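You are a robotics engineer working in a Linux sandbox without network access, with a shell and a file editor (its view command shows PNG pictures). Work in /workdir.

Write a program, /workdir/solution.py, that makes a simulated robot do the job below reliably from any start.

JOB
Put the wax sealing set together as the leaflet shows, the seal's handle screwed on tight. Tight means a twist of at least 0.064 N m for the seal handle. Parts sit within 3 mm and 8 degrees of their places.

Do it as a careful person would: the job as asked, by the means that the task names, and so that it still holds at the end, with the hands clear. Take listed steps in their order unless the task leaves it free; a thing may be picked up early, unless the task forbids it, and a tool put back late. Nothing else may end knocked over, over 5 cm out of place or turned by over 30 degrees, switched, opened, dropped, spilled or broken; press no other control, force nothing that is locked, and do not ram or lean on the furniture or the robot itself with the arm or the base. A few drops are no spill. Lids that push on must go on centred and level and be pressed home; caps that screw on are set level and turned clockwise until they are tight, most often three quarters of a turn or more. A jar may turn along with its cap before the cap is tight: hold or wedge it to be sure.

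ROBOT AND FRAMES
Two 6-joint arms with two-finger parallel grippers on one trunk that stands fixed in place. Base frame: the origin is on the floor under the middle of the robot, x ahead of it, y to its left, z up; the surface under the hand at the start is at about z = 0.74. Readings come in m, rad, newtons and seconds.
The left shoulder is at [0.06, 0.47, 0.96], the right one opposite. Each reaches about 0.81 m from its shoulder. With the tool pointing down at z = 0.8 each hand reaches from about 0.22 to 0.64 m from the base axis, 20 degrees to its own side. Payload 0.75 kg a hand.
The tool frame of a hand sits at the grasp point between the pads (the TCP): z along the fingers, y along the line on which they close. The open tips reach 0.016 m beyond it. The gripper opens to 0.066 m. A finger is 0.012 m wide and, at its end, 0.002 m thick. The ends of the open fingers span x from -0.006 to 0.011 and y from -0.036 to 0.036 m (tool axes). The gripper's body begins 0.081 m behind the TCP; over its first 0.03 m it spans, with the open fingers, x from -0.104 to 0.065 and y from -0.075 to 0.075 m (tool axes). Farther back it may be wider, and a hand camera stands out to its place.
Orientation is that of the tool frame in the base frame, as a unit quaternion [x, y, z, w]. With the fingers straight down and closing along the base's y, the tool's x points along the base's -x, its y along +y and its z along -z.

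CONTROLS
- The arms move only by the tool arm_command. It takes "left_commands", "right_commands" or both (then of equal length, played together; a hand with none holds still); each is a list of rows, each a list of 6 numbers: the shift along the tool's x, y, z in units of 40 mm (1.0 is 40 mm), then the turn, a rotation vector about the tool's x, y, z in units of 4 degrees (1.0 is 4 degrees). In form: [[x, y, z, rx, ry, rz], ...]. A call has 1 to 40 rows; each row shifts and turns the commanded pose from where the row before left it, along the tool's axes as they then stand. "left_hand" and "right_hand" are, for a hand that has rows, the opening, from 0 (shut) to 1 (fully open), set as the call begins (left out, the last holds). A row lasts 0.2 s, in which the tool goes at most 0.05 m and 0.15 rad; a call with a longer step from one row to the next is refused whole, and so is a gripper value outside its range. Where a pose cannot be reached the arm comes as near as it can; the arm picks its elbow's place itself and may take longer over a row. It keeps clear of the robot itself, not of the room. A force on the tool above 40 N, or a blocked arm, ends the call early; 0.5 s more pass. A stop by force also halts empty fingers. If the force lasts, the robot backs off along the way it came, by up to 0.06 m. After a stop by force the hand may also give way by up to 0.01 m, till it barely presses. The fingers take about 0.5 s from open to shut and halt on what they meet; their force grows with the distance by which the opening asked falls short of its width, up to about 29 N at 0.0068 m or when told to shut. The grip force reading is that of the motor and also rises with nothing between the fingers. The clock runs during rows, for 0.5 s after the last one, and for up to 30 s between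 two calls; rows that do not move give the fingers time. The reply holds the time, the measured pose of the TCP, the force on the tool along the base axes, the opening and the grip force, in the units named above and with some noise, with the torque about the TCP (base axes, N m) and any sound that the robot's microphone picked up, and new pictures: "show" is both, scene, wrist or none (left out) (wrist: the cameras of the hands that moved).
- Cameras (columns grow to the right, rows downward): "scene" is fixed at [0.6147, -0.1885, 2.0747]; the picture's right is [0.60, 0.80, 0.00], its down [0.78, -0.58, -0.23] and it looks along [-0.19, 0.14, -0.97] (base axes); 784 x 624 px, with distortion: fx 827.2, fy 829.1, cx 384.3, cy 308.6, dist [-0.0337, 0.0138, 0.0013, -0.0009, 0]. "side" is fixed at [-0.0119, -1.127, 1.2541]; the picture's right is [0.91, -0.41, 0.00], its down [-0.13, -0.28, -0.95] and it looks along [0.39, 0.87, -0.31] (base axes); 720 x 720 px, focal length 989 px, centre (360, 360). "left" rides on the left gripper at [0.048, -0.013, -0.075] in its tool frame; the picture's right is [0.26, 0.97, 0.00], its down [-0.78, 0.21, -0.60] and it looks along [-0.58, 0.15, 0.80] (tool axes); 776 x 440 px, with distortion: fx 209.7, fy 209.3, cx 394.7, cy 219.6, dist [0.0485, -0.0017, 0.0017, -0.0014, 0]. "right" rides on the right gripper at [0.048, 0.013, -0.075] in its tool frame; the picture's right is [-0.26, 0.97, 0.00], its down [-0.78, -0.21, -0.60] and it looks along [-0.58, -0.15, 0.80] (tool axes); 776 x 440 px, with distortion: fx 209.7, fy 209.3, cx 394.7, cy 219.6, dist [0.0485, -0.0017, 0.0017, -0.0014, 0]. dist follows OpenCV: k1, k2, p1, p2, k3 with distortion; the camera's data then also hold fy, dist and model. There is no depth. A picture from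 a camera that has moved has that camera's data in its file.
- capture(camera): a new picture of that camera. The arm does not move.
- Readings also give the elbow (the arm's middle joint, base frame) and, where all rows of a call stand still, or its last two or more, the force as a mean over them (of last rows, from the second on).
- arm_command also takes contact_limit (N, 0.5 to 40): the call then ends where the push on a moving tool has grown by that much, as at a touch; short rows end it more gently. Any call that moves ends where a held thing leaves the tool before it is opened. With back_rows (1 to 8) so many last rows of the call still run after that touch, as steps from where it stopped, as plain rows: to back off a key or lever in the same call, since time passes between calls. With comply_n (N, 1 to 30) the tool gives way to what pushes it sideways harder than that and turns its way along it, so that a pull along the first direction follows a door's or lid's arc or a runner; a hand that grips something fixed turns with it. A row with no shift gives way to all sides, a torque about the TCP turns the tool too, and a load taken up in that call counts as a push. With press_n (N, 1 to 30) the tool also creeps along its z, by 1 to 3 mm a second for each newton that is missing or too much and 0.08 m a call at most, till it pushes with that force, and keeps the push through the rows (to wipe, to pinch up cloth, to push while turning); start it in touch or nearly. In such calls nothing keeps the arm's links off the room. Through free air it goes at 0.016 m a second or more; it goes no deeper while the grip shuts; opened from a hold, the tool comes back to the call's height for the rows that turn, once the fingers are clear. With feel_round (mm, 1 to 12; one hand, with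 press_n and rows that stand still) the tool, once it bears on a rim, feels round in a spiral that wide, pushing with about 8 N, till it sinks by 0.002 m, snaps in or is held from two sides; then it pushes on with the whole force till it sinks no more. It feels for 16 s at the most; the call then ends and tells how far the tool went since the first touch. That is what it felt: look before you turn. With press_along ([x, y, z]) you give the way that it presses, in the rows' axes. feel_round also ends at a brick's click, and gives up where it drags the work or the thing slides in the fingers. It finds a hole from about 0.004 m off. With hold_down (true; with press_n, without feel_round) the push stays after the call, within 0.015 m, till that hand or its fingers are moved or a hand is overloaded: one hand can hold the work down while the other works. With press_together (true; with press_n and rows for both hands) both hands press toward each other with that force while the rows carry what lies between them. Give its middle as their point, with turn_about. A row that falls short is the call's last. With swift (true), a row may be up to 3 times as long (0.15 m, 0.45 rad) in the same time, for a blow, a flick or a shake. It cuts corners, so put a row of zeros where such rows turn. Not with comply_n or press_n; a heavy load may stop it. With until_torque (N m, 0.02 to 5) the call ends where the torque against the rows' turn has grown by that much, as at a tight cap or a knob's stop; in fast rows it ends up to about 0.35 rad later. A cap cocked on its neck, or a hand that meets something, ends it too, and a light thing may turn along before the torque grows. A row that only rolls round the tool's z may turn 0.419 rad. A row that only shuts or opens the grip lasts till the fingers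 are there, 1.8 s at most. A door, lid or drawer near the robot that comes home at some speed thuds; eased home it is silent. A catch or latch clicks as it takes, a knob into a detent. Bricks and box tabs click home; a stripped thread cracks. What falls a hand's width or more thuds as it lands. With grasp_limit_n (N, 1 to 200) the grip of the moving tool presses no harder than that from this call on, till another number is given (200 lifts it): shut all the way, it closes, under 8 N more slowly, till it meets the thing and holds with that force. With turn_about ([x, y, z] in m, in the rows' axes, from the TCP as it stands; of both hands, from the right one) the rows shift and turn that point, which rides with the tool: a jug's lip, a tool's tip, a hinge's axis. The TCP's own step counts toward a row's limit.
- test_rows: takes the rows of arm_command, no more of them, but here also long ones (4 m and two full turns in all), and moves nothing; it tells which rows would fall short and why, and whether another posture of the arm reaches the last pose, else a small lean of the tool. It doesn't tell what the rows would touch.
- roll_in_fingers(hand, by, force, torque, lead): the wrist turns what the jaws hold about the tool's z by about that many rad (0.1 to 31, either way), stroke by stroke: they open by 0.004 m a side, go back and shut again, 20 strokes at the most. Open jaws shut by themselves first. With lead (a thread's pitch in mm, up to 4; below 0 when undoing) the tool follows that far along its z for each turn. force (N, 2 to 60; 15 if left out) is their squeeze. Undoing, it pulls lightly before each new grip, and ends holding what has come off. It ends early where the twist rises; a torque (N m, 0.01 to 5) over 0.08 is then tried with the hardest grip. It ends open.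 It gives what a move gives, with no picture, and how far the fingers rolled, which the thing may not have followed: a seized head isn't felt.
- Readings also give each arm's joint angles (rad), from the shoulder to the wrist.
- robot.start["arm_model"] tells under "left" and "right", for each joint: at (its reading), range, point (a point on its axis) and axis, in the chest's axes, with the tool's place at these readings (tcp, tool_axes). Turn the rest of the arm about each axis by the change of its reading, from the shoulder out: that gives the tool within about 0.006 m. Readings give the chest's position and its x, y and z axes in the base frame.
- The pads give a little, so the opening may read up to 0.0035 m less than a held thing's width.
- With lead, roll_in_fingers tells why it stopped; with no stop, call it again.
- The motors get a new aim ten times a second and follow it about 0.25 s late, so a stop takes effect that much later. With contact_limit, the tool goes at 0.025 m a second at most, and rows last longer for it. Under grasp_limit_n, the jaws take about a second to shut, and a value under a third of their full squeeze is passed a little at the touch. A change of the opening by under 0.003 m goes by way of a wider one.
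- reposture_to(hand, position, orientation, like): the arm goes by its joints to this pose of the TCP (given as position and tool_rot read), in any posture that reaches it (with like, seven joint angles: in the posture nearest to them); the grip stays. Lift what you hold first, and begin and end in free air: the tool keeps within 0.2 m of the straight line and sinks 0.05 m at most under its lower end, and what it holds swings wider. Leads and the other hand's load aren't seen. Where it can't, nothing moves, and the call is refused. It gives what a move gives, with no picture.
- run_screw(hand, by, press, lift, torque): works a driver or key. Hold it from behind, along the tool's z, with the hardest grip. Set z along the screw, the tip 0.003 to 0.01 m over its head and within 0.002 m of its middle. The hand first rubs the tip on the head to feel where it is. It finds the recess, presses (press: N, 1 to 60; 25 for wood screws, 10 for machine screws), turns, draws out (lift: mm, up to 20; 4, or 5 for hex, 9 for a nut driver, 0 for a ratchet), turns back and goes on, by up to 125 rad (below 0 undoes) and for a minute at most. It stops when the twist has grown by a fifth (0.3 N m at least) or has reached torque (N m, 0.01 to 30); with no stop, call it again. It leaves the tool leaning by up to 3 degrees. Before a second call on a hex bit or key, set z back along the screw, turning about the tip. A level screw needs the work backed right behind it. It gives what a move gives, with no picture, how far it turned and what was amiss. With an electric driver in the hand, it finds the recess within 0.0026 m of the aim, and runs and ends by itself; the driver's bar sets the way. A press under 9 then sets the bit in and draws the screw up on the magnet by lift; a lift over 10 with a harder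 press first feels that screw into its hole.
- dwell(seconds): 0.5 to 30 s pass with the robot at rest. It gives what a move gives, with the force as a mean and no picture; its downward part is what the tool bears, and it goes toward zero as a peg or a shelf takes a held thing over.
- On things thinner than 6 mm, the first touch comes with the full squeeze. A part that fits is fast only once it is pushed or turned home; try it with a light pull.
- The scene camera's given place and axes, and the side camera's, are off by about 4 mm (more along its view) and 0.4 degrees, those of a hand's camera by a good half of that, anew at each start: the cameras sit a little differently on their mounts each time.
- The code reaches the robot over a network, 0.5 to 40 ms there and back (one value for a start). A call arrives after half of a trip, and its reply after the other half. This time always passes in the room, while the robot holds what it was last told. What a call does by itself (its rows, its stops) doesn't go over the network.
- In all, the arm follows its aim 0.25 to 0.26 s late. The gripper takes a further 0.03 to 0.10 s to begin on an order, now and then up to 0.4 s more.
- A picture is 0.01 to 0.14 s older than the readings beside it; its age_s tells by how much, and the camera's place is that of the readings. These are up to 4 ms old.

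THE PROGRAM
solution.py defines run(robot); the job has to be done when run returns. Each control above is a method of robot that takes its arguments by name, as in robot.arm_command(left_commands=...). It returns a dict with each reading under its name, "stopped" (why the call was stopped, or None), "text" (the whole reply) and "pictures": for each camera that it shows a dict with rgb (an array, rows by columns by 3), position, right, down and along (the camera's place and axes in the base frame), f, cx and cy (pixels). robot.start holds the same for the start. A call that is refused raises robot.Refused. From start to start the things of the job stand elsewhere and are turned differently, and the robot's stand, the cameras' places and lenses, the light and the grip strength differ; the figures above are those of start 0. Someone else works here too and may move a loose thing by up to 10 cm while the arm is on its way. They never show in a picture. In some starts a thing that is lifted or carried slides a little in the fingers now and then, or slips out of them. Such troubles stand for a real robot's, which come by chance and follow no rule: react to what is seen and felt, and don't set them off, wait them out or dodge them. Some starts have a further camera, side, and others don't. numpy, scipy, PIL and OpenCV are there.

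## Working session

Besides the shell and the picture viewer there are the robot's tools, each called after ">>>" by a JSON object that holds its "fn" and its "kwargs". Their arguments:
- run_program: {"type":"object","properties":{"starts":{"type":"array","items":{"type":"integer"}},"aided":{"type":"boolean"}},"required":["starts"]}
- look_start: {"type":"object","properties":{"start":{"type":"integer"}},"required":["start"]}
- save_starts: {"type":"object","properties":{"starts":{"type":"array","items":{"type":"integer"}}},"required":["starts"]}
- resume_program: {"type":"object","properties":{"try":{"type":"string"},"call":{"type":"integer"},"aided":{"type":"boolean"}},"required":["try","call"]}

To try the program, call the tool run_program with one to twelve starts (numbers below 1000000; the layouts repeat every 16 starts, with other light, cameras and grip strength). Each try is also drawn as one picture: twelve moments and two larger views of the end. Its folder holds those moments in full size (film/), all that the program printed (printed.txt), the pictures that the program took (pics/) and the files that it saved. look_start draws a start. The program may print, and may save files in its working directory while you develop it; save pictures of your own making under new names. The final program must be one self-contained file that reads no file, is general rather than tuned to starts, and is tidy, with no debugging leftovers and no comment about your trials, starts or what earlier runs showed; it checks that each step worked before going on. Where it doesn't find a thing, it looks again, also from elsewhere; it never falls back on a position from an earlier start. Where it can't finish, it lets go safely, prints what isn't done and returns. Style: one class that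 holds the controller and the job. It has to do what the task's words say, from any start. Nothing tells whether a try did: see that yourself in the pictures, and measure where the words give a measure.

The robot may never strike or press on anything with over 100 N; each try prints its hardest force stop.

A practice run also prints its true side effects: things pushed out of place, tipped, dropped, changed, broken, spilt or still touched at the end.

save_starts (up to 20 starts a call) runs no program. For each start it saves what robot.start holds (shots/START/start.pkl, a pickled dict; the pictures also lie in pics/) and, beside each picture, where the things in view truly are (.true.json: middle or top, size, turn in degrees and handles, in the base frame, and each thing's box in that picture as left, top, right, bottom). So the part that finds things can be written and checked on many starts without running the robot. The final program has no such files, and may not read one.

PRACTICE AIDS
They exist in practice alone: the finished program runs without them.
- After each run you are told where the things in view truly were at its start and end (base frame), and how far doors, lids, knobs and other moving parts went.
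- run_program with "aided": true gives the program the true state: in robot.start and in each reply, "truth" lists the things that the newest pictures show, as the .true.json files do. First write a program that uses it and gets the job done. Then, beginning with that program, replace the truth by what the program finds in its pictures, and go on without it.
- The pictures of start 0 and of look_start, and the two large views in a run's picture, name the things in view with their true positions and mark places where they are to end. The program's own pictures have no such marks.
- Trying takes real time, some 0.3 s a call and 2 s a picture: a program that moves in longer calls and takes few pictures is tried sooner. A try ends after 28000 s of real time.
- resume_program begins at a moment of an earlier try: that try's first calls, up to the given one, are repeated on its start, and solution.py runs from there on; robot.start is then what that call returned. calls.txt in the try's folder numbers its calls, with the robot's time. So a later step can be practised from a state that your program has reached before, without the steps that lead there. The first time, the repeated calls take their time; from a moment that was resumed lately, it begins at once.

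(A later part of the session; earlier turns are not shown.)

>>> {"fn": "run_program", "kwargs": {"starts": [95,96,99,100,102,104,105,108,111,121,125,126], "aided": true}}

```text
start 95: the program ran to its end; ended at 1039 s after 706 calls; force stops 0; side effects: none; picture: runs/031_start95/film.png
truly, at the start (base frame, m): sealing set board middle [0.506, -0.059, 0.747], turned -84.0 degrees; tealight middle [0.505, 0.115, 0.747], turned -136.0 degrees; stove pillar middle [0.367, 0.095, 0.773], turned -78.0 degrees; stove pillar middle [0.376, 0.05, 0.773], turned -78.0 degrees; stove pillar middle [0.386, 0.005, 0.773], turned -78.0 degrees; stove ring middle [0.517, -0.236, 0.745], turned -168.0 degrees; melting spoon middle [0.356, -0.201, 0.748], turned -97.0 degrees; square seal head middle [0.571, 0.228, 0.75], turned -52.0 degrees; seal handle middle [0.418, -0.235, 0.773], turned 20.0 degrees; pillar rack middle [0.381, 0.028, 0.746], turned -78.0 degrees; maple washi roll middle [0.306, -0.454, 0.755], turned -90.0 degrees; daisy washi roll middle [0.379, -0.454, 0.747], turned -90.0 degrees; starry washi roll middle [0.452, -0.454, 0.747], turned -90.0 degrees; letter-m type block middle [0.426, 0.33, 0.752], turned -87.0 degrees; maple washi roll middle [0.379, -0.527, 0.747], turned -90.0 degrees; spotted washi roll middle [0.306, -0.527, 0.747], turned -90.0 degrees
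truly, at the end (base frame, m): sealing set board middle [0.503, -0.063, 0.747], turned -87.0 degrees; tealight middle [0.501, -0.027, 0.759], turned -140.0 degrees; stove pillar middle [0.532, -0.025, 0.775], turned -87.0 degrees; stove pillar middle [0.487, -0.054, 0.775], turned -87.0 degrees; stove pillar middle [0.485, -0.001, 0.775], turned -72.0 degrees; stove ring middle [0.501, -0.027, 0.801], turned 153.0 degrees; melting spoon middle [0.478, -0.06, 0.805], turned -122.0 degrees; square seal head middle [0.506, -0.117, 0.761], turned -90.0 degrees; seal handle middle [0.506, -0.117, 0.797], turned 13.0 degrees; maple washi roll middle [0.306, -0.454, 0.755], turned -90.0 degrees; spotted washi roll middle [0.306, -0.527, 0.747], turned -90.0 degrees; letter-w type block middle [0.376, 0.483, 0.752], turned -86.0 degrees; locking wedge middle [0.361, 0.55, 0.75], turned -10.0 degrees; daisy washi roll middle [0.379, -0.454, 0.747], turned -90.0 degrees; maple washi roll middle [0.379, -0.527, 0.747], turned -90.0 degrees; letter-t type block middle [0.411, 0.41, 0.752], turned -85.0 degrees
Step failed: not where it should be: pillar 3 [P25]
The set is together and the handle is tight. [P102]

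start 96: the program ran to its end; ended at 921 s after 658 calls; force stops 0; side effects: none; picture: runs/031_start96/film.png
truly, at the start (base frame, m): sealing set board middle [0.515, 0.005, 0.747], turned -78.0 degrees; tealight middle [0.521, 0.21, 0.747], turned 20.0 degrees; stove pillar middle [0.377, 0.136, 0.773], turned -79.0 degrees; stove pillar middle [0.386, 0.091, 0.773], turned -79.0 degrees; stove pillar middle [0.395, 0.046, 0.773], turned -79.0 degrees; stove ring middle [0.514, -0.255, 0.745], turned 140.0 degrees; melting spoon middle [0.347, -0.108, 0.748], turned -88.0 degrees; square seal head middle [0.457, -0.146, 0.75], turned -77.0 degrees; seal handle middle [0.512, -0.135, 0.773], turned -162.0 degrees; pillar rack middle [0.39, 0.068, 0.746], turned -79.0 degrees; letter-m type block middle [0.426, 0.33, 0.752], turned -87.0 degrees; letter-u type block middle [0.511, 0.335, 0.752], turned -94.0 degrees; letter-t type block middle [0.411, 0.41, 0.752], turned -85.0 degrees; sealing set leaflet middle [0.699, -0.029, 0.873], turned -90.0 degrees; maple washi roll middle [0.306, -0.454, 0.755], turned -90.0 degrees; daisy washi roll middle [0.379, -0.454, 0.747], turned -90.0 degrees
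truly, at the end (base frame, m): sealing set board middle [0.518, 0.003, 0.747], turned -82.0 degrees; tealight middle [0.512, 0.038, 0.759], turned -5.0 degrees; stove pillar middle [0.543, 0.043, 0.775], turned -65.0 degrees; stove pillar middle [0.493, 0.063, 0.775], turned -85.0 degrees; stove pillar middle [0.501, 0.01, 0.775], turned -81.0 degrees; stove ring middle [0.512, 0.039, 0.801], turned 38.0 degrees; melting spoon middle [0.494, 0.003, 0.805], turned -117.0 degrees; square seal head middle [0.526, -0.05, 0.761], turned -84.0 degrees; seal handle middle [0.526, -0.05, 0.797], turned -163.0 degrees; maple washi roll middle [0.306, -0.454, 0.755], turned -90.0 degrees; spotted washi roll middle [0.306, -0.527, 0.747], turned -90.0 degrees; letter-w type block middle [0.376, 0.483, 0.752], turned -86.0 degrees; locking wedge middle [0.361, 0.55, 0.75], turned -10.0 degrees; daisy washi roll middle [0.379, -0.454, 0.747], turned -90.0 degrees; maple washi roll middle [0.379, -0.527, 0.747], turned -90.0 degrees; letter-t type block middle [0.411, 0.41, 0.752], turned -85.0 degrees
The set is together and the handle is tight. [P95]

start 99: the program ran to its end; ended at 912 s after 618 calls; force stops 0; side effects: none; picture: runs/031_start99/film.png
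truly, at the start (base frame, m): sealing set board middle [0.481, -0.012, 0.747], turned -91.0 degrees; tealight middle [0.514, 0.221, 0.747], turned 50.0 degrees; stove pillar middle [0.376, 0.168, 0.773], turned -94.0 degrees; stove pillar middle [0.373, 0.122, 0.773], turned -94.0 degrees; stove pillar middle [0.37, 0.076, 0.773], turned -94.0 degrees; stove ring middle [0.526, -0.19, 0.745], turned -70.0 degrees; melting spoon middle [0.353, -0.206, 0.748], turned -86.0 degrees; square seal head middle [0.439, -0.139, 0.75], turned 122.0 degrees; seal handle middle [0.369, 0.238, 0.773], turned 117.0 degrees; letter-m type block middle [0.426, 0.33, 0.752], turned -87.0 degrees; pillar rack middle [0.372, 0.099, 0.746], turned -94.0 degrees; letter-u type block middle [0.511, 0.335, 0.752], turned -94.0 degrees; letter-t type block middle [0.411, 0.41, 0.752], turned -85.0 degrees; letter-w type block middle [0.376, 0.483, 0.752], turned -86.0 degrees; type holder middle [0.516, 0.505, 0.753], turned -90.0 degrees; sealing set leaflet middle [0.695, -0.025, 0.873], turned -90.0 degrees
truly, at the end (base frame, m): sealing set board middle [0.481, -0.013, 0.747], turned -92.0 degrees; tealight middle [0.481, 0.023, 0.759], turned -3.0 degrees; stove pillar middle [0.513, 0.023, 0.775], turned -136.0 degrees; stove pillar middle [0.467, 0.051, 0.775], turned -92.0 degrees; stove pillar middle [0.466, -0.003, 0.775], turned -92.0 degrees; stove ring middle [0.482, 0.024, 0.801], turned -92.0 degrees; melting spoon middle [0.457, -0.008, 0.805], turned -126.0 degrees; square seal head middle [0.479, -0.066, 0.761], turned 175.0 degrees; seal handle middle [0.479, -0.066, 0.797], turned 15.0 degrees; maple washi roll middle [0.306, -0.454, 0.755], turned -90.0 degrees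; spotted washi roll middle [0.306, -0.527, 0.747], turned -90.0 degrees; letter-w type block middle [0.376, 0.483, 0.752], turned -86.0 degrees; locking wedge middle [0.361, 0.55, 0.75], turned -10.0 degrees; daisy washi roll middle [0.379, -0.454, 0.747], turned -90.0 degrees; letter-t type block middle [0.411, 0.41, 0.752], turned -85.0 degrees; maple washi roll middle [0.379, -0.527, 0.747], turned -90.0 degrees
The set is together and the handle is tight. [P90]

start 100: the program ran to its end; ended at 961 s after 688 calls; force stops 0; side effects: none; picture: runs/031_start100/film.png
truly, at the start (base frame, m): sealing set board middle [0.535, -0.053, 0.747], turned -90.0 degrees; tealight middle [0.525, 0.273, 0.747], turned -83.0 degrees; stove pillar middle [0.426, 0.162, 0.773], turned -96.0 degrees; stove pillar middle [0.42, 0.116, 0.773], turned -96.0 degrees; stove pillar middle [0.415, 0.07, 0.773], turned -96.0 degrees; stove ring middle [0.466, -0.229, 0.745], turned -19.0 degrees; melting spoon middle [0.352, -0.168, 0.748], turned -90.0 degrees; square seal head middle [0.554, -0.259, 0.75], turned 141.0 degrees; seal handle middle [0.345, 0.072, 0.773], turned 11.0 degrees; pillar rack middle [0.418, 0.093, 0.746], turned -96.0 degrees; sealing set leaflet middle [0.696, -0.053, 0.873], turned -90.0 degrees; maple washi roll middle [0.306, -0.454, 0.755], turned -90.0 degrees; letter-m type block middle [0.426, 0.33, 0.752], turned -87.0 degrees; daisy washi roll middle [0.379, -0.454, 0.747], turned -90.0 degrees; starry washi roll middle [0.452, -0.454, 0.747], turned -90.0 degrees
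truly, at the end (base frame, m): sealing set board middle [0.536, -0.052, 0.747], turned -89.0 degrees; tealight middle [0.536, -0.017, 0.759], turned -49.0 degrees; stove pillar middle [0.521, -0.044, 0.775], turned -15.0 degrees; stove pillar middle [0.52, 0.01, 0.775], turned -90.0 degrees; stove pillar middle [0.567, -0.016, 0.775], turned -104.0 degrees; stove ring middle [0.537, -0.017, 0.801], turned 31.0 degrees; melting spoon middle [0.514, -0.05, 0.805], turned -124.0 degrees; square seal head middle [0.537, -0.106, 0.761], turned 178.0 degrees; seal handle middle [0.537, -0.106, 0.797], turned -5.0 degrees; maple washi roll middle [0.306, -0.454, 0.755], turned -90.0 degrees; spotted washi roll middle [0.306, -0.527, 0.747], turned -90.0 degrees; letter-w type block middle [0.376, 0.483, 0.752], turned -86.0 degrees; locking wedge middle [0.361, 0.55, 0.75], turned -10.0 degrees; daisy washi roll middle [0.379, -0.454, 0.747], turned -90.0 degrees; maple washi roll middle [0.379, -0.527, 0.747], turned -90.0 degrees; letter-t type block middle [0.411, 0.41, 0.752], turned -85.0 degrees
The set is together and the handle is tight. [P92]

start 102: the program ran to its end; ended at 1064 s after 725 calls; force stops 0; side effects: none; picture: runs/031_start102/film.png
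truly, at the start (base frame, m): sealing set board middle [0.524, -0.127, 0.747], turned -81.0 degrees; tealight middle [0.548, 0.113, 0.747], turned 115.0 degrees; stove pillar middle [0.403, -0.026, 0.773], turned -87.0 degrees; stove pillar middle [0.406, -0.072, 0.773], turned -87.0 degrees; stove pillar middle [0.408, -0.118, 0.773], turned -87.0 degrees; stove ring middle [0.46, -0.293, 0.745], turned -10.0 degrees; melting spoon middle [0.358, -0.285, 0.748], turned -102.0 degrees; square seal head middle [0.427, 0.136, 0.75], turned -174.0 degrees; seal handle middle [0.538, 0.014, 0.773], turned 79.0 degrees; pillar rack middle [0.407, -0.095, 0.746], turned -87.0 degrees; letter-m type block middle [0.426, 0.23, 0.752], turned -87.0 degrees; letter-t type block middle [0.411, 0.31, 0.752], turned -85.0 degrees; letter-u type block middle [0.511, 0.235, 0.752], turned -94.0 degrees
truly, at the end (base frame, m): sealing set board middle [0.519, -0.13, 0.747], turned -85.0 degrees; tealight middle [0.516, -0.095, 0.759], turned 72.0 degrees; stove pillar middle [0.498, -0.069, 0.775], turned -100.0 degrees; stove pillar middle [0.547, -0.091, 0.775], turned -99.0 degrees; stove pillar middle [0.503, -0.123, 0.775], turned -100.0 degrees; stove ring middle [0.516, -0.094, 0.801], turned 35.0 degrees; melting spoon middle [0.496, -0.13, 0.805], turned -120.0 degrees; square seal head middle [0.524, -0.184, 0.761], turned -88.0 degrees; seal handle middle [0.524, -0.184, 0.797], turned 71.0 degrees; locking wedge middle [0.361, 0.45, 0.75], turned -10.0 degrees; maple washi roll middle [0.306, -0.554, 0.755], turned -90.0 degrees; letter-w type block middle [0.376, 0.383, 0.752], turned -86.0 degrees; daisy washi roll middle [0.379, -0.554, 0.747], turned -90.0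 degrees; letter-v type block middle [0.431, 0.445, 0.752], turned -95.0 degrees; spotted washi roll middle [0.306, -0.627, 0.747], turned -90.0 degrees; letter-t type block middle [0.411, 0.31, 0.752], turned -85.0 degrees
Step failed: not where it should be: handle [P96]
The set is together and the handle is tight. [P111]

start 104: the program ran to its end; ended at 988 s after 679 calls; force stops 0; side effects: none; picture: runs/031_start104/film.png
truly, at the start (base frame, m): sealing set board middle [0.49, -0.105, 0.747], turned -106.0 degrees; tealight middle [0.484, 0.145, 0.747], turned 52.0 degrees; stove pillar middle [0.347, 0.055, 0.773], turned -83.0 degrees; stove pillar middle [0.352, 0.009, 0.773], turned -83.0 degrees; stove pillar middle [0.358, -0.036, 0.773], turned -83.0 degrees; stove ring middle [0.481, -0.27, 0.745], turned 0.0 degrees; melting spoon middle [0.377, -0.219, 0.748], turned -98.0 degrees; square seal head middle [0.4, 0.122, 0.75], turned -52.0 degrees; seal handle middle [0.546, 0.116, 0.773], turned 60.0 degrees; pillar rack middle [0.355, -0.013, 0.746], turned -83.0 degrees; letter-m type block middle [0.426, 0.28, 0.752], turned -87.0 degrees; letter-u type block middle [0.511, 0.285, 0.752], turned -94.0 degrees; letter-t type block middle [0.411, 0.36, 0.752], turned -85.0 degrees; letter-w type block middle [0.376, 0.433, 0.752], turned -86.0 degrees; sealing set leaflet middle [0.69, -0.091, 0.873], turned -93.0 degrees; maple washi roll middle [0.306, -0.504, 0.755], turned -90.0 degrees
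truly, at the end (base frame, m): sealing set board middle [0.49, -0.103, 0.747], turned -107.0 degrees; tealight middle [0.501, -0.07, 0.759], turned -54.0 degrees; stove pillar middle [0.531, -0.078, 0.775], turned -107.0 degrees; stove pillar middle [0.494, -0.038, 0.775], turned -92.0 degrees; stove pillar middle [0.478, -0.09, 0.775], turned -92.0 degrees; stove ring middle [0.501, -0.068, 0.801], turned 13.0 degrees; melting spoon middle [0.469, -0.093, 0.805], turned -141.0 degrees; square seal head middle [0.474, -0.155, 0.761], turned -20.0 degrees; seal handle middle [0.474, -0.155, 0.797], turned 25.0 degrees; maple washi roll middle [0.306, -0.504, 0.755], turned -90.0 degrees; locking wedge middle [0.361, 0.5, 0.75], turned -10.0 degrees; letter-w type block middle [0.376, 0.433, 0.752], turned -86.0 degrees; daisy washi roll middle [0.379, -0.504, 0.747], turned -90.0 degrees; spotted washi roll middle [0.306, -0.577, 0.747], turned -90.0 degrees; letter-v type block middle [0.431, 0.495, 0.752], turned -95.0 degrees; letter-t type block middle [0.411, 0.36, 0.752], turned -85.0 degrees
The set is together and the handle is tight. [P99]

start 105: the program ran to its end; ended at 1029 s after 679 calls; force stops 0; side effects: none; picture: runs/031_start105/film.png
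truly, at the start (base frame, m): sealing set board middle [0.542, 0.114, 0.747], turned 96.0 degrees; tealight middle [0.557, 0.313, 0.747], turned -15.0 degrees; stove pillar middle [0.431, 0.219, 0.773], turned -94.0 degrees; stove pillar middle [0.428, 0.173, 0.773], turned -94.0 degrees; stove pillar middle [0.425, 0.127, 0.773], turned -94.0 degrees; stove ring middle [0.579, -0.068, 0.745], turned -12.0 degrees; melting spoon middle [0.398, -0.093, 0.748], turned -94.0 degrees; square seal head middle [0.496, -0.085, 0.75], turned 76.0 degrees; seal handle middle [0.46, -0.017, 0.773], turned 81.0 degrees; pillar rack middle [0.426, 0.15, 0.746], turned -94.0 degrees; letter-m type block middle [0.476, 0.38, 0.752], turned -87.0 degrees; letter-u type block middle [0.561, 0.385, 0.752], turned -94.0 degrees; letter-t type block middle [0.461, 0.46, 0.752], turned -85.0 degrees; letter-w type block middle [0.426, 0.533, 0.752], turned -86.0 degrees
truly, at the end (base frame, m): sealing set board middle [0.545, 0.111, 0.747], turned 96.0 degrees; tealight middle [0.549, 0.074, 0.759], turned -47.0 degrees; stove pillar middle [0.561, 0.103, 0.775], turned -97.0 degrees; stove pillar middle [0.517, 0.071, 0.775], turned -101.0 degrees; stove pillar middle [0.567, 0.049, 0.775], turned -97.0 degrees; stove ring middle [0.548, 0.075, 0.801], turned -25.0 degrees; melting spoon middle [0.567, 0.11, 0.805], turned 61.0 degrees; square seal head middle [0.539, 0.164, 0.761], turned 93.0 degrees; seal handle middle [0.539, 0.164, 0.797], turned 97.0 degrees; maple washi roll middle [0.356, -0.404, 0.755], turned -90.0 degrees; spotted washi roll middle [0.356, -0.477, 0.747], turned -90.0 degrees; striped washi roll middle [0.356, -0.55, 0.747], turned -90.0 degrees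; maple washi roll middle [0.429, -0.477, 0.747], turned -90.0 degrees; letter-w type block middle [0.426, 0.533, 0.752], turned -86.0 degrees; daisy washi roll middle [0.429, -0.404, 0.747], turned -90.0 degrees; fern washi roll middle [0.429, -0.55, 0.747], turned -90.0 degrees
Step failed: not where it should be: tealight [P6]
The set is together and the handle is tight. [P110]

start 108: the program ran to its end; ended at 1172 s after 815 calls; force stops 0; side effects: none; picture: runs/031_start108/film.png
truly, at the start (base frame, m): sealing set board middle [0.551, 0.059, 0.747], turned -107.0 degrees; tealight middle [0.527, 0.224, 0.747], turned -20.0 degrees; stove pillar middle [0.418, 0.155, 0.773], turned -90.0 degrees; stove pillar middle [0.418, 0.109, 0.773], turned -90.0 degrees; stove pillar middle [0.418, 0.063, 0.773], turned -90.0 degrees; stove ring middle [0.558, -0.23, 0.745], turned 9.0 degrees; melting spoon middle [0.436, -0.14, 0.748], turned -71.0 degrees; square seal head middle [0.419, 0.231, 0.75], turned -89.0 degrees; seal handle middle [0.461, 0.234, 0.773], turned -4.0 degrees; letter-m type block middle [0.476, 0.33, 0.752], turned -87.0 degrees; letter-t type block middle [0.461, 0.41, 0.752], turned -85.0 degrees; letter-u type block middle [0.561, 0.335, 0.752], turned -94.0 degrees; letter-w type block middle [0.426, 0.483, 0.752], turned -86.0 degrees; pillar rack middle [0.418, 0.086, 0.746], turned -90.0 degrees; locking wedge middle [0.411, 0.55, 0.75], turned -10.0 degrees; letter-v type block middle [0.481, 0.545, 0.752], turned -95.0 degrees
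truly, at the end (base frame, m): sealing set board middle [0.553, 0.06, 0.747], turned -108.0 degrees; tealight middle [0.563, 0.094, 0.759], turned -23.0 degrees; stove pillar middle [0.54, 0.074, 0.775], turned -93.0 degrees; stove pillar middle [0.557, 0.125, 0.775], turned -78.0 degrees; stove pillar middle [0.593, 0.085, 0.775], turned -57.0 degrees; stove ring middle [0.564, 0.095, 0.801], turned 132.0 degrees; melting spoon middle [0.532, 0.073, 0.805], turned -143.0 degrees; square seal head middle [0.536, 0.009, 0.761], turned -110.0 degrees; seal handle middle [0.536, 0.009, 0.797], turned 5.0 degrees; maple washi roll middle [0.356, -0.454, 0.755], turned -90.0 degrees; spotted washi roll middle [0.356, -0.527, 0.747], turned -90.0 degrees; daisy washi roll middle [0.429, -0.454, 0.747], turned -90.0 degrees; striped washi roll middle [0.356, -0.6, 0.747], turned -90.0 degrees; letter-w type block middle [0.426, 0.483, 0.752], turned -86.0 degrees; maple washi roll middle [0.429, -0.527, 0.747], turned -90.0 degrees; locking wedge middle [0.411, 0.55, 0.75], turned -10.0 degrees
The set is together and the handle is tight. [P125]

start 111: the program ran to its end; ended at 1709 s after 1024 calls; force stops 0; side effects: none; picture: runs/031_start111/film.png
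truly, at the start (base frame, m): sealing set board middle [0.506, -0.059, 0.747], turned -84.0 degrees; tealight middle [0.505, 0.115, 0.747], turned -136.0 degrees; stove pillar middle [0.367, 0.095, 0.773], turned -78.0 degrees; stove pillar middle [0.376, 0.05, 0.773], turned -78.0 degrees; stove pillar middle [0.386, 0.005, 0.773], turned -78.0 degrees; stove ring middle [0.517, -0.236, 0.745], turned -168.0 degrees; melting spoon middle [0.356, -0.201, 0.748], turned -97.0 degrees; square seal head middle [0.571, 0.228, 0.75], turned -52.0 degrees; seal handle middle [0.418, -0.235, 0.773], turned 20.0 degrees; pillar rack middle [0.381, 0.028, 0.746], turned -78.0 degrees; maple washi roll middle [0.306, -0.454, 0.755], turned -90.0 degrees; daisy washi roll middle [0.379, -0.454, 0.747], turned -90.0 degrees; starry washi roll middle [0.452, -0.454, 0.747], turned -90.0 degrees; maple washi roll middle [0.379, -0.527, 0.747], turned -90.0 degrees; spotted washi roll middle [0.306, -0.527, 0.747], turned -90.0 degrees; starry washi roll middle [0.452, -0.527, 0.747], turned -90.0 degrees
truly, at the end (base frame, m): sealing set board middle [0.507, -0.059, 0.747], turned -84.0 degrees; tealight middle [0.504, -0.024, 0.759], turned -140.0 degrees; stove pillar middle [0.534, -0.02, 0.775], turned -99.0 degrees; stove pillar middle [0.485, 0.002, 0.775], turned -69.0 degrees; stove pillar middle [0.491, -0.051, 0.775], turned -84.0 degrees; stove ring middle [0.503, -0.023, 0.801], turned 156.0 degrees; melting spoon middle [0.483, -0.058, 0.805], turned -119.0 degrees; square seal head middle [0.513, -0.113, 0.761], turned 93.0 degrees; seal handle middle [0.513, -0.113, 0.797], turned -49.0 degrees; maple washi roll middle [0.306, -0.454, 0.755], turned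 -90.0 degrees; spotted washi roll middle [0.306, -0.527, 0.747], turned -90.0 degrees; letter-w type block middle [0.376, 0.483, 0.752], turned -86.0 degrees; locking wedge middle [0.361, 0.55, 0.75], turned -10.0 degrees; daisy washi roll middle [0.379, -0.454, 0.747], turned -90.0 degrees; letter-t type block middle [0.411, 0.41, 0.752], turned -85.0 degrees; maple washi roll middle [0.379, -0.527, 0.747], turned -90.0 degrees
Step failed: the seal has left its place [P93]
Step failed: not where it should be: handle [P109]
Step failed: not where it should be: handle [P113]
Step failed: not where it should be: handle [P117]
Step failed: the seal has left its place [P136]
The set is together and the handle is tight. [P152]

start 121: the program ran to its end; ended at 1029 s after 695 calls; force stops 0; side effects: none; picture: runs/031_start121/film.png
truly, at the start (base frame, m): sealing set board middle [0.542, 0.114, 0.747], turned 96.0 degrees; tealight middle [0.557, 0.313, 0.747], turned -15.0 degrees; stove pillar middle [0.431, 0.219, 0.773], turned -94.0 degrees; stove pillar middle [0.428, 0.173, 0.773], turned -94.0 degrees; stove pillar middle [0.425, 0.127, 0.773], turned -94.0 degrees; stove ring middle [0.579, -0.068, 0.745], turned -12.0 degrees; melting spoon middle [0.398, -0.093, 0.748], turned -94.0 degrees; square seal head middle [0.496, -0.085, 0.75], turned 76.0 degrees; seal handle middle [0.46, -0.017, 0.773], turned 81.0 degrees; pillar rack middle [0.426, 0.15, 0.746], turned -94.0 degrees; letter-m type block middle [0.476, 0.38, 0.752], turned -87.0 degrees; letter-t type block middle [0.461, 0.46, 0.752], turned -85.0 degrees; letter-u type block middle [0.561, 0.385, 0.752], turned -94.0 degrees; letter-w type block middle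 [0.426, 0.533, 0.752], turned -86.0 degrees
truly, at the end (base frame, m): sealing set board middle [0.544, 0.111, 0.747], turned 96.0 degrees; tealight middle [0.548, 0.075, 0.759], turned -34.0 degrees; stove pillar middle [0.56, 0.104, 0.775], turned -117.0 degrees; stove pillar middle [0.566, 0.05, 0.775], turned -77.0 degrees; stove pillar middle [0.517, 0.072, 0.775], turned -96.0 degrees; stove ring middle [0.547, 0.075, 0.801], turned -24.0 degrees; melting spoon middle [0.567, 0.11, 0.805], turned 61.0 degrees; square seal head middle [0.538, 0.165, 0.761], turned 93.0 degrees; seal handle middle [0.538, 0.165, 0.797], turned 95.0 degrees; maple washi roll middle [0.356, -0.404, 0.755], turned -90.0 degrees; spotted washi roll middle [0.356, -0.477, 0.747], turned -90.0 degrees; striped washi roll middle [0.356, -0.55, 0.747], turned -90.0 degrees; letter-w type block middle [0.426, 0.533, 0.752], turned -86.0 degrees; maple washi roll middle [0.429, -0.477, 0.747], turned -90.0 degrees; daisy washi roll middle [0.429, -0.404, 0.747], turned -90.0 degrees; letter-t type block middle [0.461, 0.46, 0.752], turned -85.0 degrees
The set is together and the handle is tight. [P108]

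start 125: the program ran to its end; ended at 1212 s after 838 calls; force stops 0; side effects: none; picture: runs/031_start125/film.png
truly, at the start (base frame, m): sealing set board middle [0.583, 0.018, 0.747], turned -90.0 degrees; tealight middle [0.544, 0.156, 0.747], turned -156.0 degrees; stove pillar middle [0.452, 0.159, 0.773], turned -106.0 degrees; stove pillar middle [0.44, 0.115, 0.773], turned -106.0 degrees; stove pillar middle [0.427, 0.071, 0.773], turned -106.0 degrees; stove ring middle [0.551, -0.151, 0.745], turned -92.0 degrees; melting spoon middle [0.46, -0.162, 0.748], turned -85.0 degrees; square seal head middle [0.49, -0.054, 0.75], turned -76.0 degrees; seal handle middle [0.493, 0.268, 0.773], turned -172.0 degrees; letter-m type block middle [0.476, 0.38, 0.752], turned -87.0 degrees; pillar rack middle [0.433, 0.093, 0.746], turned -106.0 degrees; letter-u type block middle [0.561, 0.385, 0.752], turned -94.0 degrees; letter-t type block middle [0.461, 0.46, 0.752], turned -85.0 degrees; letter-w type block middle [0.426, 0.533, 0.752], turned -86.0 degrees; locking wedge middle [0.411, 0.6, 0.75], turned -10.0 degrees; type holder middle [0.566, 0.555, 0.753], turned -90.0 degrees
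truly, at the end (base frame, m): sealing set board middle [0.582, 0.019, 0.747], turned -91.0 degrees; tealight middle [0.582, 0.055, 0.759], turned -144.0 degrees; stove pillar middle [0.614, 0.053, 0.775], turned 164.0 degrees; stove pillar middle [0.567, 0.028, 0.775], turned -149.0 degrees; stove pillar middle [0.568, 0.081, 0.775], turned -102.0 degrees; stove ring middle [0.584, 0.055, 0.801], turned 149.0 degrees; melting spoon middle [0.559, 0.022, 0.805], turned -127.0 degrees; square seal head middle [0.581, -0.035, 0.761], turned -94.0 degrees; seal handle middle [0.581, -0.035, 0.797], turned 147.0 degrees; maple washi roll middle [0.356, -0.404, 0.755], turned -90.0 degrees; spotted washi roll middle [0.356, -0.477, 0.747], turned -90.0 degrees; striped washi roll middle [0.356, -0.55, 0.747], turned -90.0 degrees; letter-w type block middle [0.426, 0.533, 0.752], turned -86.0 degrees; maple washi roll middle [0.429, -0.477, 0.747], turned -90.0 degrees; daisy washi roll middle [0.429, -0.404, 0.747], turned -90.0 degrees; letter-t type block middle [0.461, 0.46, 0.752], turned -85.0 degrees
Step failed: not where it should be: board [P66]
The set is together and the handle is tight. [P130]

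start 126: the program ran to its end; ended at 1060 s after 751 calls; force stops 0; side effects: none; picture: runs/031_start126/film.png
truly, at the start (base frame, m): sealing set board middle [0.568, -0.005, 0.747], turned -94.0 degrees; tealight middle [0.593, 0.194, 0.747], turned -37.0 degrees; stove pillar middle [0.449, 0.151, 0.773], turned -88.0 degrees; stove pillar middle [0.451, 0.105, 0.773], turned -88.0 degrees; stove pillar middle [0.452, 0.059, 0.773], turned -88.0 degrees; stove ring middle [0.552, -0.214, 0.745], turned 89.0 degrees; melting spoon middle [0.448, -0.135, 0.748], turned -73.0 degrees; square seal head middle [0.371, -0.073, 0.75], turned -51.0 degrees; seal handle middle [0.4, 0.248, 0.773], turned 70.0 degrees; letter-m type block middle [0.476, 0.33, 0.752], turned -87.0 degrees; pillar rack middle [0.451, 0.082, 0.746], turned -88.0 degrees; letter-t type block middle [0.461, 0.41, 0.752], turned -85.0 degrees; letter-u type block middle [0.561, 0.335, 0.752], turned -94.0 degrees; letter-w type block middle [0.426, 0.483, 0.752], turned -86.0 degrees; locking wedge middle [0.411, 0.55, 0.75], turned -10.0 degrees; letter-v type block middle [0.481, 0.545, 0.752], turned -95.0 degrees
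truly, at the end (base frame, m): sealing set board middle [0.569, -0.007, 0.747], turned -96.0 degrees; tealight middle [0.573, 0.029, 0.759], turned -51.0 degrees; stove pillar middle [0.56, 0.057, 0.775], turned -68.0 degrees; stove pillar middle [0.554, 0.004, 0.775], turned -66.0 degrees; stove pillar middle [0.604, 0.026, 0.775], turned -26.0 degrees; stove ring middle [0.573, 0.03, 0.801], turned 24.0 degrees; melting spoon middle [0.546, -0.001, 0.805], turned -130.0 degrees; square seal head middle [0.563, -0.061, 0.761], turned -9.0 degrees; seal handle middle [0.563, -0.061, 0.797], turned 83.0 degrees; maple washi roll middle [0.356, -0.454, 0.755], turned -90.0 degrees; spotted washi roll middle [0.356, -0.527, 0.747], turned -90.0 degrees; daisy washi roll middle [0.429, -0.454, 0.747], turned -90.0 degrees; striped washi roll middle [0.356, -0.6, 0.747], turned -90.0 degrees; maple washi roll middle [0.429, -0.527, 0.747], turned -90.0 degrees; fern washi roll middle [0.429, -0.6, 0.747], turned -90.0 degrees; letter-m type block middle [0.476, 0.33, 0.752], turned -87.0 degrees
The set is together and the handle is tight. [P109]
```

```bash
cd /workdir; python brief.py 031 | tr -d '~'; awk '/>screw/{n++} n>=1' runs/031_start111/log.txt | grep -E "P[0-9]+ |on board|PRINT|<stroke|^>|spot|plan" | cut -c1-175 | awk 'NR>8' | head -100
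```

```text
031_100  S tea@90l30. pil1@161r30. pil3@233l35. pil2@312l20. rin@374r20. spo@441r10. hea@499r15. han@558r15. screw@614r15x29:----------FF I END 960
031_102  S tea@93l10_T. tea@155r10. pil1@215r15. pil3@268r5. pil2@320r10. rin@366r5. spo@424r0. hea@477l0_T. hea@541r15. han@614r30. screw@673r0x37: !ere it should be: handle! S screw@714r0x37:--------FF I END 1064
031_104  S tea@91l35. pil1@162r15. pil2@229r15. pil3@279r5. rin@343r10. spo@389r0.. hea@460r35. han@520l15_T. han@586r5. screw@656r0x37:-------FF I END 988
031_105  S tea@89l15 !e it should be: tealight! S tea@124l15. pil2@176l20. pil3@228l15. pil1@281l10. rin@329r45. spo@407r5_T. spo@469l11. hea@539r5_T. hea@608l20. han@680l20. screw@729l0x37:--------FF I END 1029
031_108  S tea@88l20. pil1@147l25. pil2@200l15. pil3@257l20. rin@314r5_T. rin@378l35. spo@444r35. hea@521l15_T. hea@598r25_T. hea@663r30. han@705l25. screw@780l40x19:----------------FF I END 1171
031_111  S tea@90l25. pil1@154r25. pil3@231r10. pil2@283l20. rin@349r15. spo@421r5. hea@485l25_T. hea@563r0. han@632r5. screw@687r0x37:----- ! seal has left its place! S han@886r10. screw@942r0x37:---- !ere it should be: handle! S ?han I han@1154r25 !ere it should be: handle! S han@1232r90 !ere it should be: handle! S ?hea I han@1378r35. ?hea I screw@1427r5x36:--- ! seal has left its place! S han@1552r10. screw@1601r0x37:-FF I END 1708
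031_121  S tea@88l15. pil2@156l20. pil3@210l15. pil1@261l10. rin@316r45. spo@392r10_T. spo@456l10. hea@527r10_T. hea@598l5. han@666l15. screw@716l0x37:--------FF I END 1028
031_125  S tea@89l25. pil1@152l35. pil3@216l30. pil2@271l20. rin@323r5_T. rin@388r0_T. rin@437r45 !here it should be: board! S rin@501. spo@548r30. hea@602r30. han@649l5_T. han@719r35. screw@789r40x17:-----------------FF I END 1211
031_126  S tea@89l30. pil1@153l35. pil2@202l20. pil3@253l30. rin@300r40.. spo@408r25. hea@462r20. han@518l20_T. han@584r20. screw@653r35x21:--------------FF I END 1059
031_95  S tea@90l25. pil1@149r25. pil3@224r10* pil3@229r10 !e it should be: pillar 3! S pil3@247r15. pil2@314l20. rin@379r15. spo@447r5. hea@509l20_T. hea@577r0. han@649r5. screw@702r0x37:--------FF I END 1039
031_96  S tea@88l15. pil1@161l20. pil3@217l20. pil2@277l10. rin@331r30. spo@400r15. hea@450r15. han@501r20. screw@551r30x23:-------------FF I END 920
031_99  S tea@89l15. pil1@150l20. pil2@201l5. pil3@249l15. rin@301r20. spo@368r10. hea@430r15. han@487l30. screw@554r10x33:--------FF I END 911
 P89 #514 han/227:79+81 boa/196:99 rac/154:97 spo/142:80 rin/113:96 hea/47:83 pil3/29:90
    handle on board [54.8 -0.  27. ] ax[-0.3  0.1] yaw99.1 board [507.8 -59.7 740.2] ax[-0.1 -0.1] yaw-83.9
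 <stroke False
 P90 #535 han/230:90+90 boa/203:98 rac/156:97 spo/137:80 rin/109:97 hea/47:72 pil3/25:92
    handle on board [54.2  0.2 26.6] ax[-0.2  0.1] yaw99.3 board [507.6 -59.5 740.2] ax[-0.1 -0.1] yaw-83.9
 <stroke False
 P91 #555 han/233:61 han/233:58+58+59+58(9mm) boa/198:51 boa/198:51+97(8mmW) rac/152:98 spo/141:77 rin/113:95 hea/45:53 pil3/35:80
    handle on board [54.6  0.1 24.4] ax[ 0.3 -0.1] yaw99.7 board [507.5 -58.  740.5] ax[-0.3  0.1] yaw-83.7
 <stroke False
 P92 #581 han/230:80+74(3mm) boa/186:98(3mm) rac/152:98 spo/141:82 rin/112:96 hea/47:68 pil3/27:89
    handle on board [52.7 -1.5 27.2] ax[0.8 2.2] yaw99.0 board [507.6 -58.8 740.5] ax[-0.2  0.2] yaw-83.9
 <stroke False
 P93 #604 han/227:74 han/227:74+79(4mm) boa/184:97(3mm) rac/151:99 spo/140:81 rin/112:99 hea/54:57 pil3/20:95
    handle on board [50.2 -2.4 29.5] ax[0.6 1. ] yaw98.2 board [507.7 -59.1 740.5] ax[-0.3  0.1] yaw-84.0
PRINT Step failed: the seal has left its place
>recover  #604 t866/1397
  P94 #612 boa/150:98 spo/125:88 rac/122:92 rin/86:81 han/59:73 hea/24:62
>fit handle  #612 t886/1412
 plan handle cost=0.09243 hand=right grasp=[-0.1 -0.  60.4]/-165/170 width=0.0235 end=7 turn=[0. 0. 0.]/0/0
  P95 #616 spo/175:88 rin/153:95 boa/144:93 han/115:79+80 hea/61:59 pil3/21:86
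     handle on board [49.5 -3.  29.4] ax[0.8 0.9] yaw98.1 board [508.1 -59.4 740.5] ax[-0.2  0.1] yaw-83.9
  P96 #619 boa/178:95 spo/170:82 rin/126:93 han/114:72 han/114:72+75 hea/62:65 pil3/24:88
     handle on board [49.4 -3.  29.4] ax[0.8 0.9] yaw98.0 board [508.1 -59.4 740.5] ax[-0.2  0.1] yaw-83.9
  P97 #622 spo/254:77 han/230:89 boa/197:94 rin/85:94 hea/52:50 pil3/25:92
  P98 #634 spo/288:79 han/167:89+88 boa/157:91 rin/101:93 hea/47:45 pil3/25:92
    held handle [12.2 -0.3 59.5] ax[-10.    0.4] yaw-164.5 on board [52.7 -7.  35.3] ax[-0.3  2. ] yaw97.7 w 0.0224
 plan handle cost=0.04799 hand=right grasp=[ 1.6  0.3 60.7]/-165/170 width=0.0224 end=7 turn=[0. 0. 0.]/0/0
  P99 #639 boa/176:97 han/165:88+88 spo/152:80 rin/111:95 hea/78:62 pil3/30:90 rac/26:100
    held handle [12.2 -0.3 59.4] ax[-9.9  0.4] yaw-164.5 on board [55.2  1.5 49.4] ax[ 0.2 -0.3] yaw104.9 w 0.0224
  P100 #642 boa/176:95 han/165:90 spo/135:70 rin/93:92 hea/66:48 pil3/31:87 rac/24:100
    held handle [12.2 -0.3 59.4] ax[-10.    0.4] yaw-164.5 on board [55.3  0.9 39.4] ax[-0.  0.] yaw105.1 w 0.0224
  P101 #648 spo/239:74 boa/174:96 han/165:90+90 rin/88:89 hea/60:50 pil3/31:90
    held handle [12.3 -0.3 59.4] ax[-10.    0.4] yaw-164.5 on board [54.4  0.9 33.6] ax[-0.2  0. ] yaw105.1 w 0.0224
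  P102 #656 spo/216:71 boa/173:93 han/165:91 rin/83:89 hea/57:56 pil3/33:82
    held handle [12.5 -0.2 59.3] ax[-10.2   0.3] yaw-164.5 on board [53.9  0.7 29.3] ax[-0.   0.2] yaw105.2 w 0.0224
  P103 #661 boa/186:92 spo/158:81 rin/117:93 han/116:79+82 hea/60:57 rac/44:100 pil3/29:79
     handle on board [53.7  1.  28.6] ax[-0.1  0.3] yaw104.8 board [508.1 -59.4 740.6] ax[-0.3  0. ] yaw-83.9
>screw  #661 t942/1480
 >plan_strokes  #661 t942/1480
 <plan_strokes right,[-0.  0. 60.]/180/180,..37
 P104 #666 boa/203:90+89 spo/138:89 rac/126:100 rin/112:96 han/80:84+85 hea/44:52 pil3/40:85
    handle on board [53.7  1.1 28.7] ax[-0.1  0.2] yaw104.3 board [508.1 -59.4 740.6] ax[-0.3  0. ] yaw-83.9
 P105 #669 han/227:85+83 boa/198:92 rac/158:99 spo/140:81 rin/113:95 hea/46:61 pil3/34:82
    handle on board [53.8  1.2 28.8] ax[-0.2  0.2] yaw106.1 board [508.1 -59.3 740.6] ax[-0.4  0. ] yaw-83.9
 <stroke False
 P106 #688 han/231:86+85 boa/196:91 rac/158:97 spo/141:81 rin/110:96 hea/47:55 pil3/26:92
    handle on board [54.2  0.8 28.5] ax[-0.2  0.2] yaw105.9 board [508.1 -59.  740.6] ax[-0.4  0. ] yaw-83.9
 <stroke False
 P107 #710 han/227:81+79 boa/197:92 rac/154:99 spo/140:78 rin/113:99 hea/47:47 pil3/29:93
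    handle on board [53.9  0.5 28.4] ax[-0.2  0.1] yaw104.5 board [508.1 -58.8 740.6] ax[-0.4  0. ] yaw-83.8
 <stroke False
 P108 #732 han/230:86+87 boa/197:92 rac/154:99 spo/139:78 rin/110:95 hea/47:51 pil3/28:93
    handle on board [53.6 -0.2 27.9] ax[-0.3  0.2] yaw104.5 board [508.3 -58.6 740.6] ax[-0.4 -0. ] yaw-83.8
 <stroke False
 P109 #750 han/228:44 han/228:44+32+51+43 boa/197:80+81 rac/156:99 spo/137:78 rin/109:93 hea/47:53 pil3/30:80
    handle on board [53.6 -0.2 27.9] ax[-0.3  0.2] yaw104.5 board [508.3 -58.7 740.6] ax[-0.4 -0. ] yaw-83.8
PRINT Step failed: not where it should be: handle
>recover  #750 t1081/1663
  P110 #756 boa/140:96 rac/134:100 han/75:39 rin/63:94 spo/62:87 hea/33:64
  spot handle False
  P111 #761 spo/216:85 rin/200:81 boa/162:96 han/81:22 pil2/32:94 hea/30:37
  spot handle (None, '[ 535.7 -124.7  760.9] ax[15.9  2.5] yaw-44.0')
  P112 #765 boa/149:96 spo/124:89 rac/122:93 rin/86:83 han/60:55 hea/38:74
>inspect  #765 t1154/1745
>fit handle  #765 t1154/1745
 plan handle cost=0.3995 hand=right grasp=[-1.1 -4.3 60.7]/-105/155 width=0.0235 end=3 turn=[0. 0. 0.]/0/0
  P113 #769 spo/164:86 rin/161:98 boa/130:93 han/117:32 han/117:31+54+65+62 hea/73:62 pil3/43:84
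PRINT Step failed: not where it should be: handle
>recover  #769 t1166/1759
  P114 #772 boa/146:98 rac/134:100 han/77:53 spo/58:83 rin/58:95 hea/51:43
  spot handle False
  P115 #777 spo/217:87 rin/202:81 boa/164:97 han/79:81 hea/47:45 pil2/33:94
  spot handle False
  P116 #781 boa/150:96 spo/124:90 rac/122:93 rin/86:83 han/60:48 hea/38:71
  spot handle (None, '[ 525.4 -108.7  747. ] ax[56.8 -4.1] yaw-4.3')
>fit handle  #781 t1232/1843
 plan handle cost=inf
 >plan_stopover handle [ 525.4 -108.7  747. ]/-4/83  #781 t1232/1843
 <plan_stopover cost=6.837 hand=right grasp=[-13.5  -3.6  44.2]/132/90 width=0.0235 end=23 turn=[0. 0. 0.]/0/0 place=[ 360. -165.  747.]/-139/84
  P117 #785 boa/234:96 spo/130:74 rac/90:98 rin/89:93 hea/75:25 han/63:8 han/63:8+46+49+46 pil3/42:88 tea/30:58
PRINT Step failed: not where it should be: handle
>recover  #785 t1259/1868
  P118 #789 boa/142:99 rac/134:99 spo/65:88 rin/61:95 hea/51:43 han/29:45
  spot handle False
  P119 #794 spo/216:88 rin/199:86 boa/170:95 hea/47:40 han/31:48 pil2/33:85
  spot handle False
  P120 #798 boa/150:97 spo/124:90 rac/122:93 rin/86:84 hea/38:71 han/23:100
  spot handle (None, '[ 517.2 -112.8  767.6] ax[48.3 -5.8] yaw39.9')
>inspect  #798 t1330/1960
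 P121 #802 spo/218:80 rin/186:82 boa/154:97 han/98:90(4mm) hea/39:41 hea/39:41+33+56+38
    head on board [54.3  0.1 10.4] ax[0.  2.4] yaw-0.2 
 P122 #808 spo/186:92 rin/170:88 boa/158:96 han/115:86 hea/77:49 hea/77:44+44+62+43 rac/69:97
    head on board [54.3  0.1 10.4] ax[0.  2.4] yaw-0.2 
>fit handle  #808 t1378/1991
 plan handle cost=0.9238 hand=right grasp=[-7.2  0.  60. ]/180/145 width=0.0235 end=10 turn=[0. 0. 0.]/0/0
  P123 #811 rin/154:99 spo/153:88 boa/119:97 han/120:89+90 hea/61:75 pil3/41:88
  P124 #814 rin/149:100 spo/139:91 boa/122:98 han/117:90+91 hea/61:66 pil3/44:89
  P125 #817 spo/273:91 han/230:92 rin/144:99 boa/126:98 hea/72:62 pil3/47:98
  P126 #825 han/177:94 spo/157:93 rin/151:98 boa/142:96 hea/73:59 pil3/45:89
    held handle [27.9  0.5 52. ] ax[-32.4  -0.5] yaw-179.7 on board [56.5  4.6 46.2] ax[11.1 28.8] yaw106.3 w 0.0223
```

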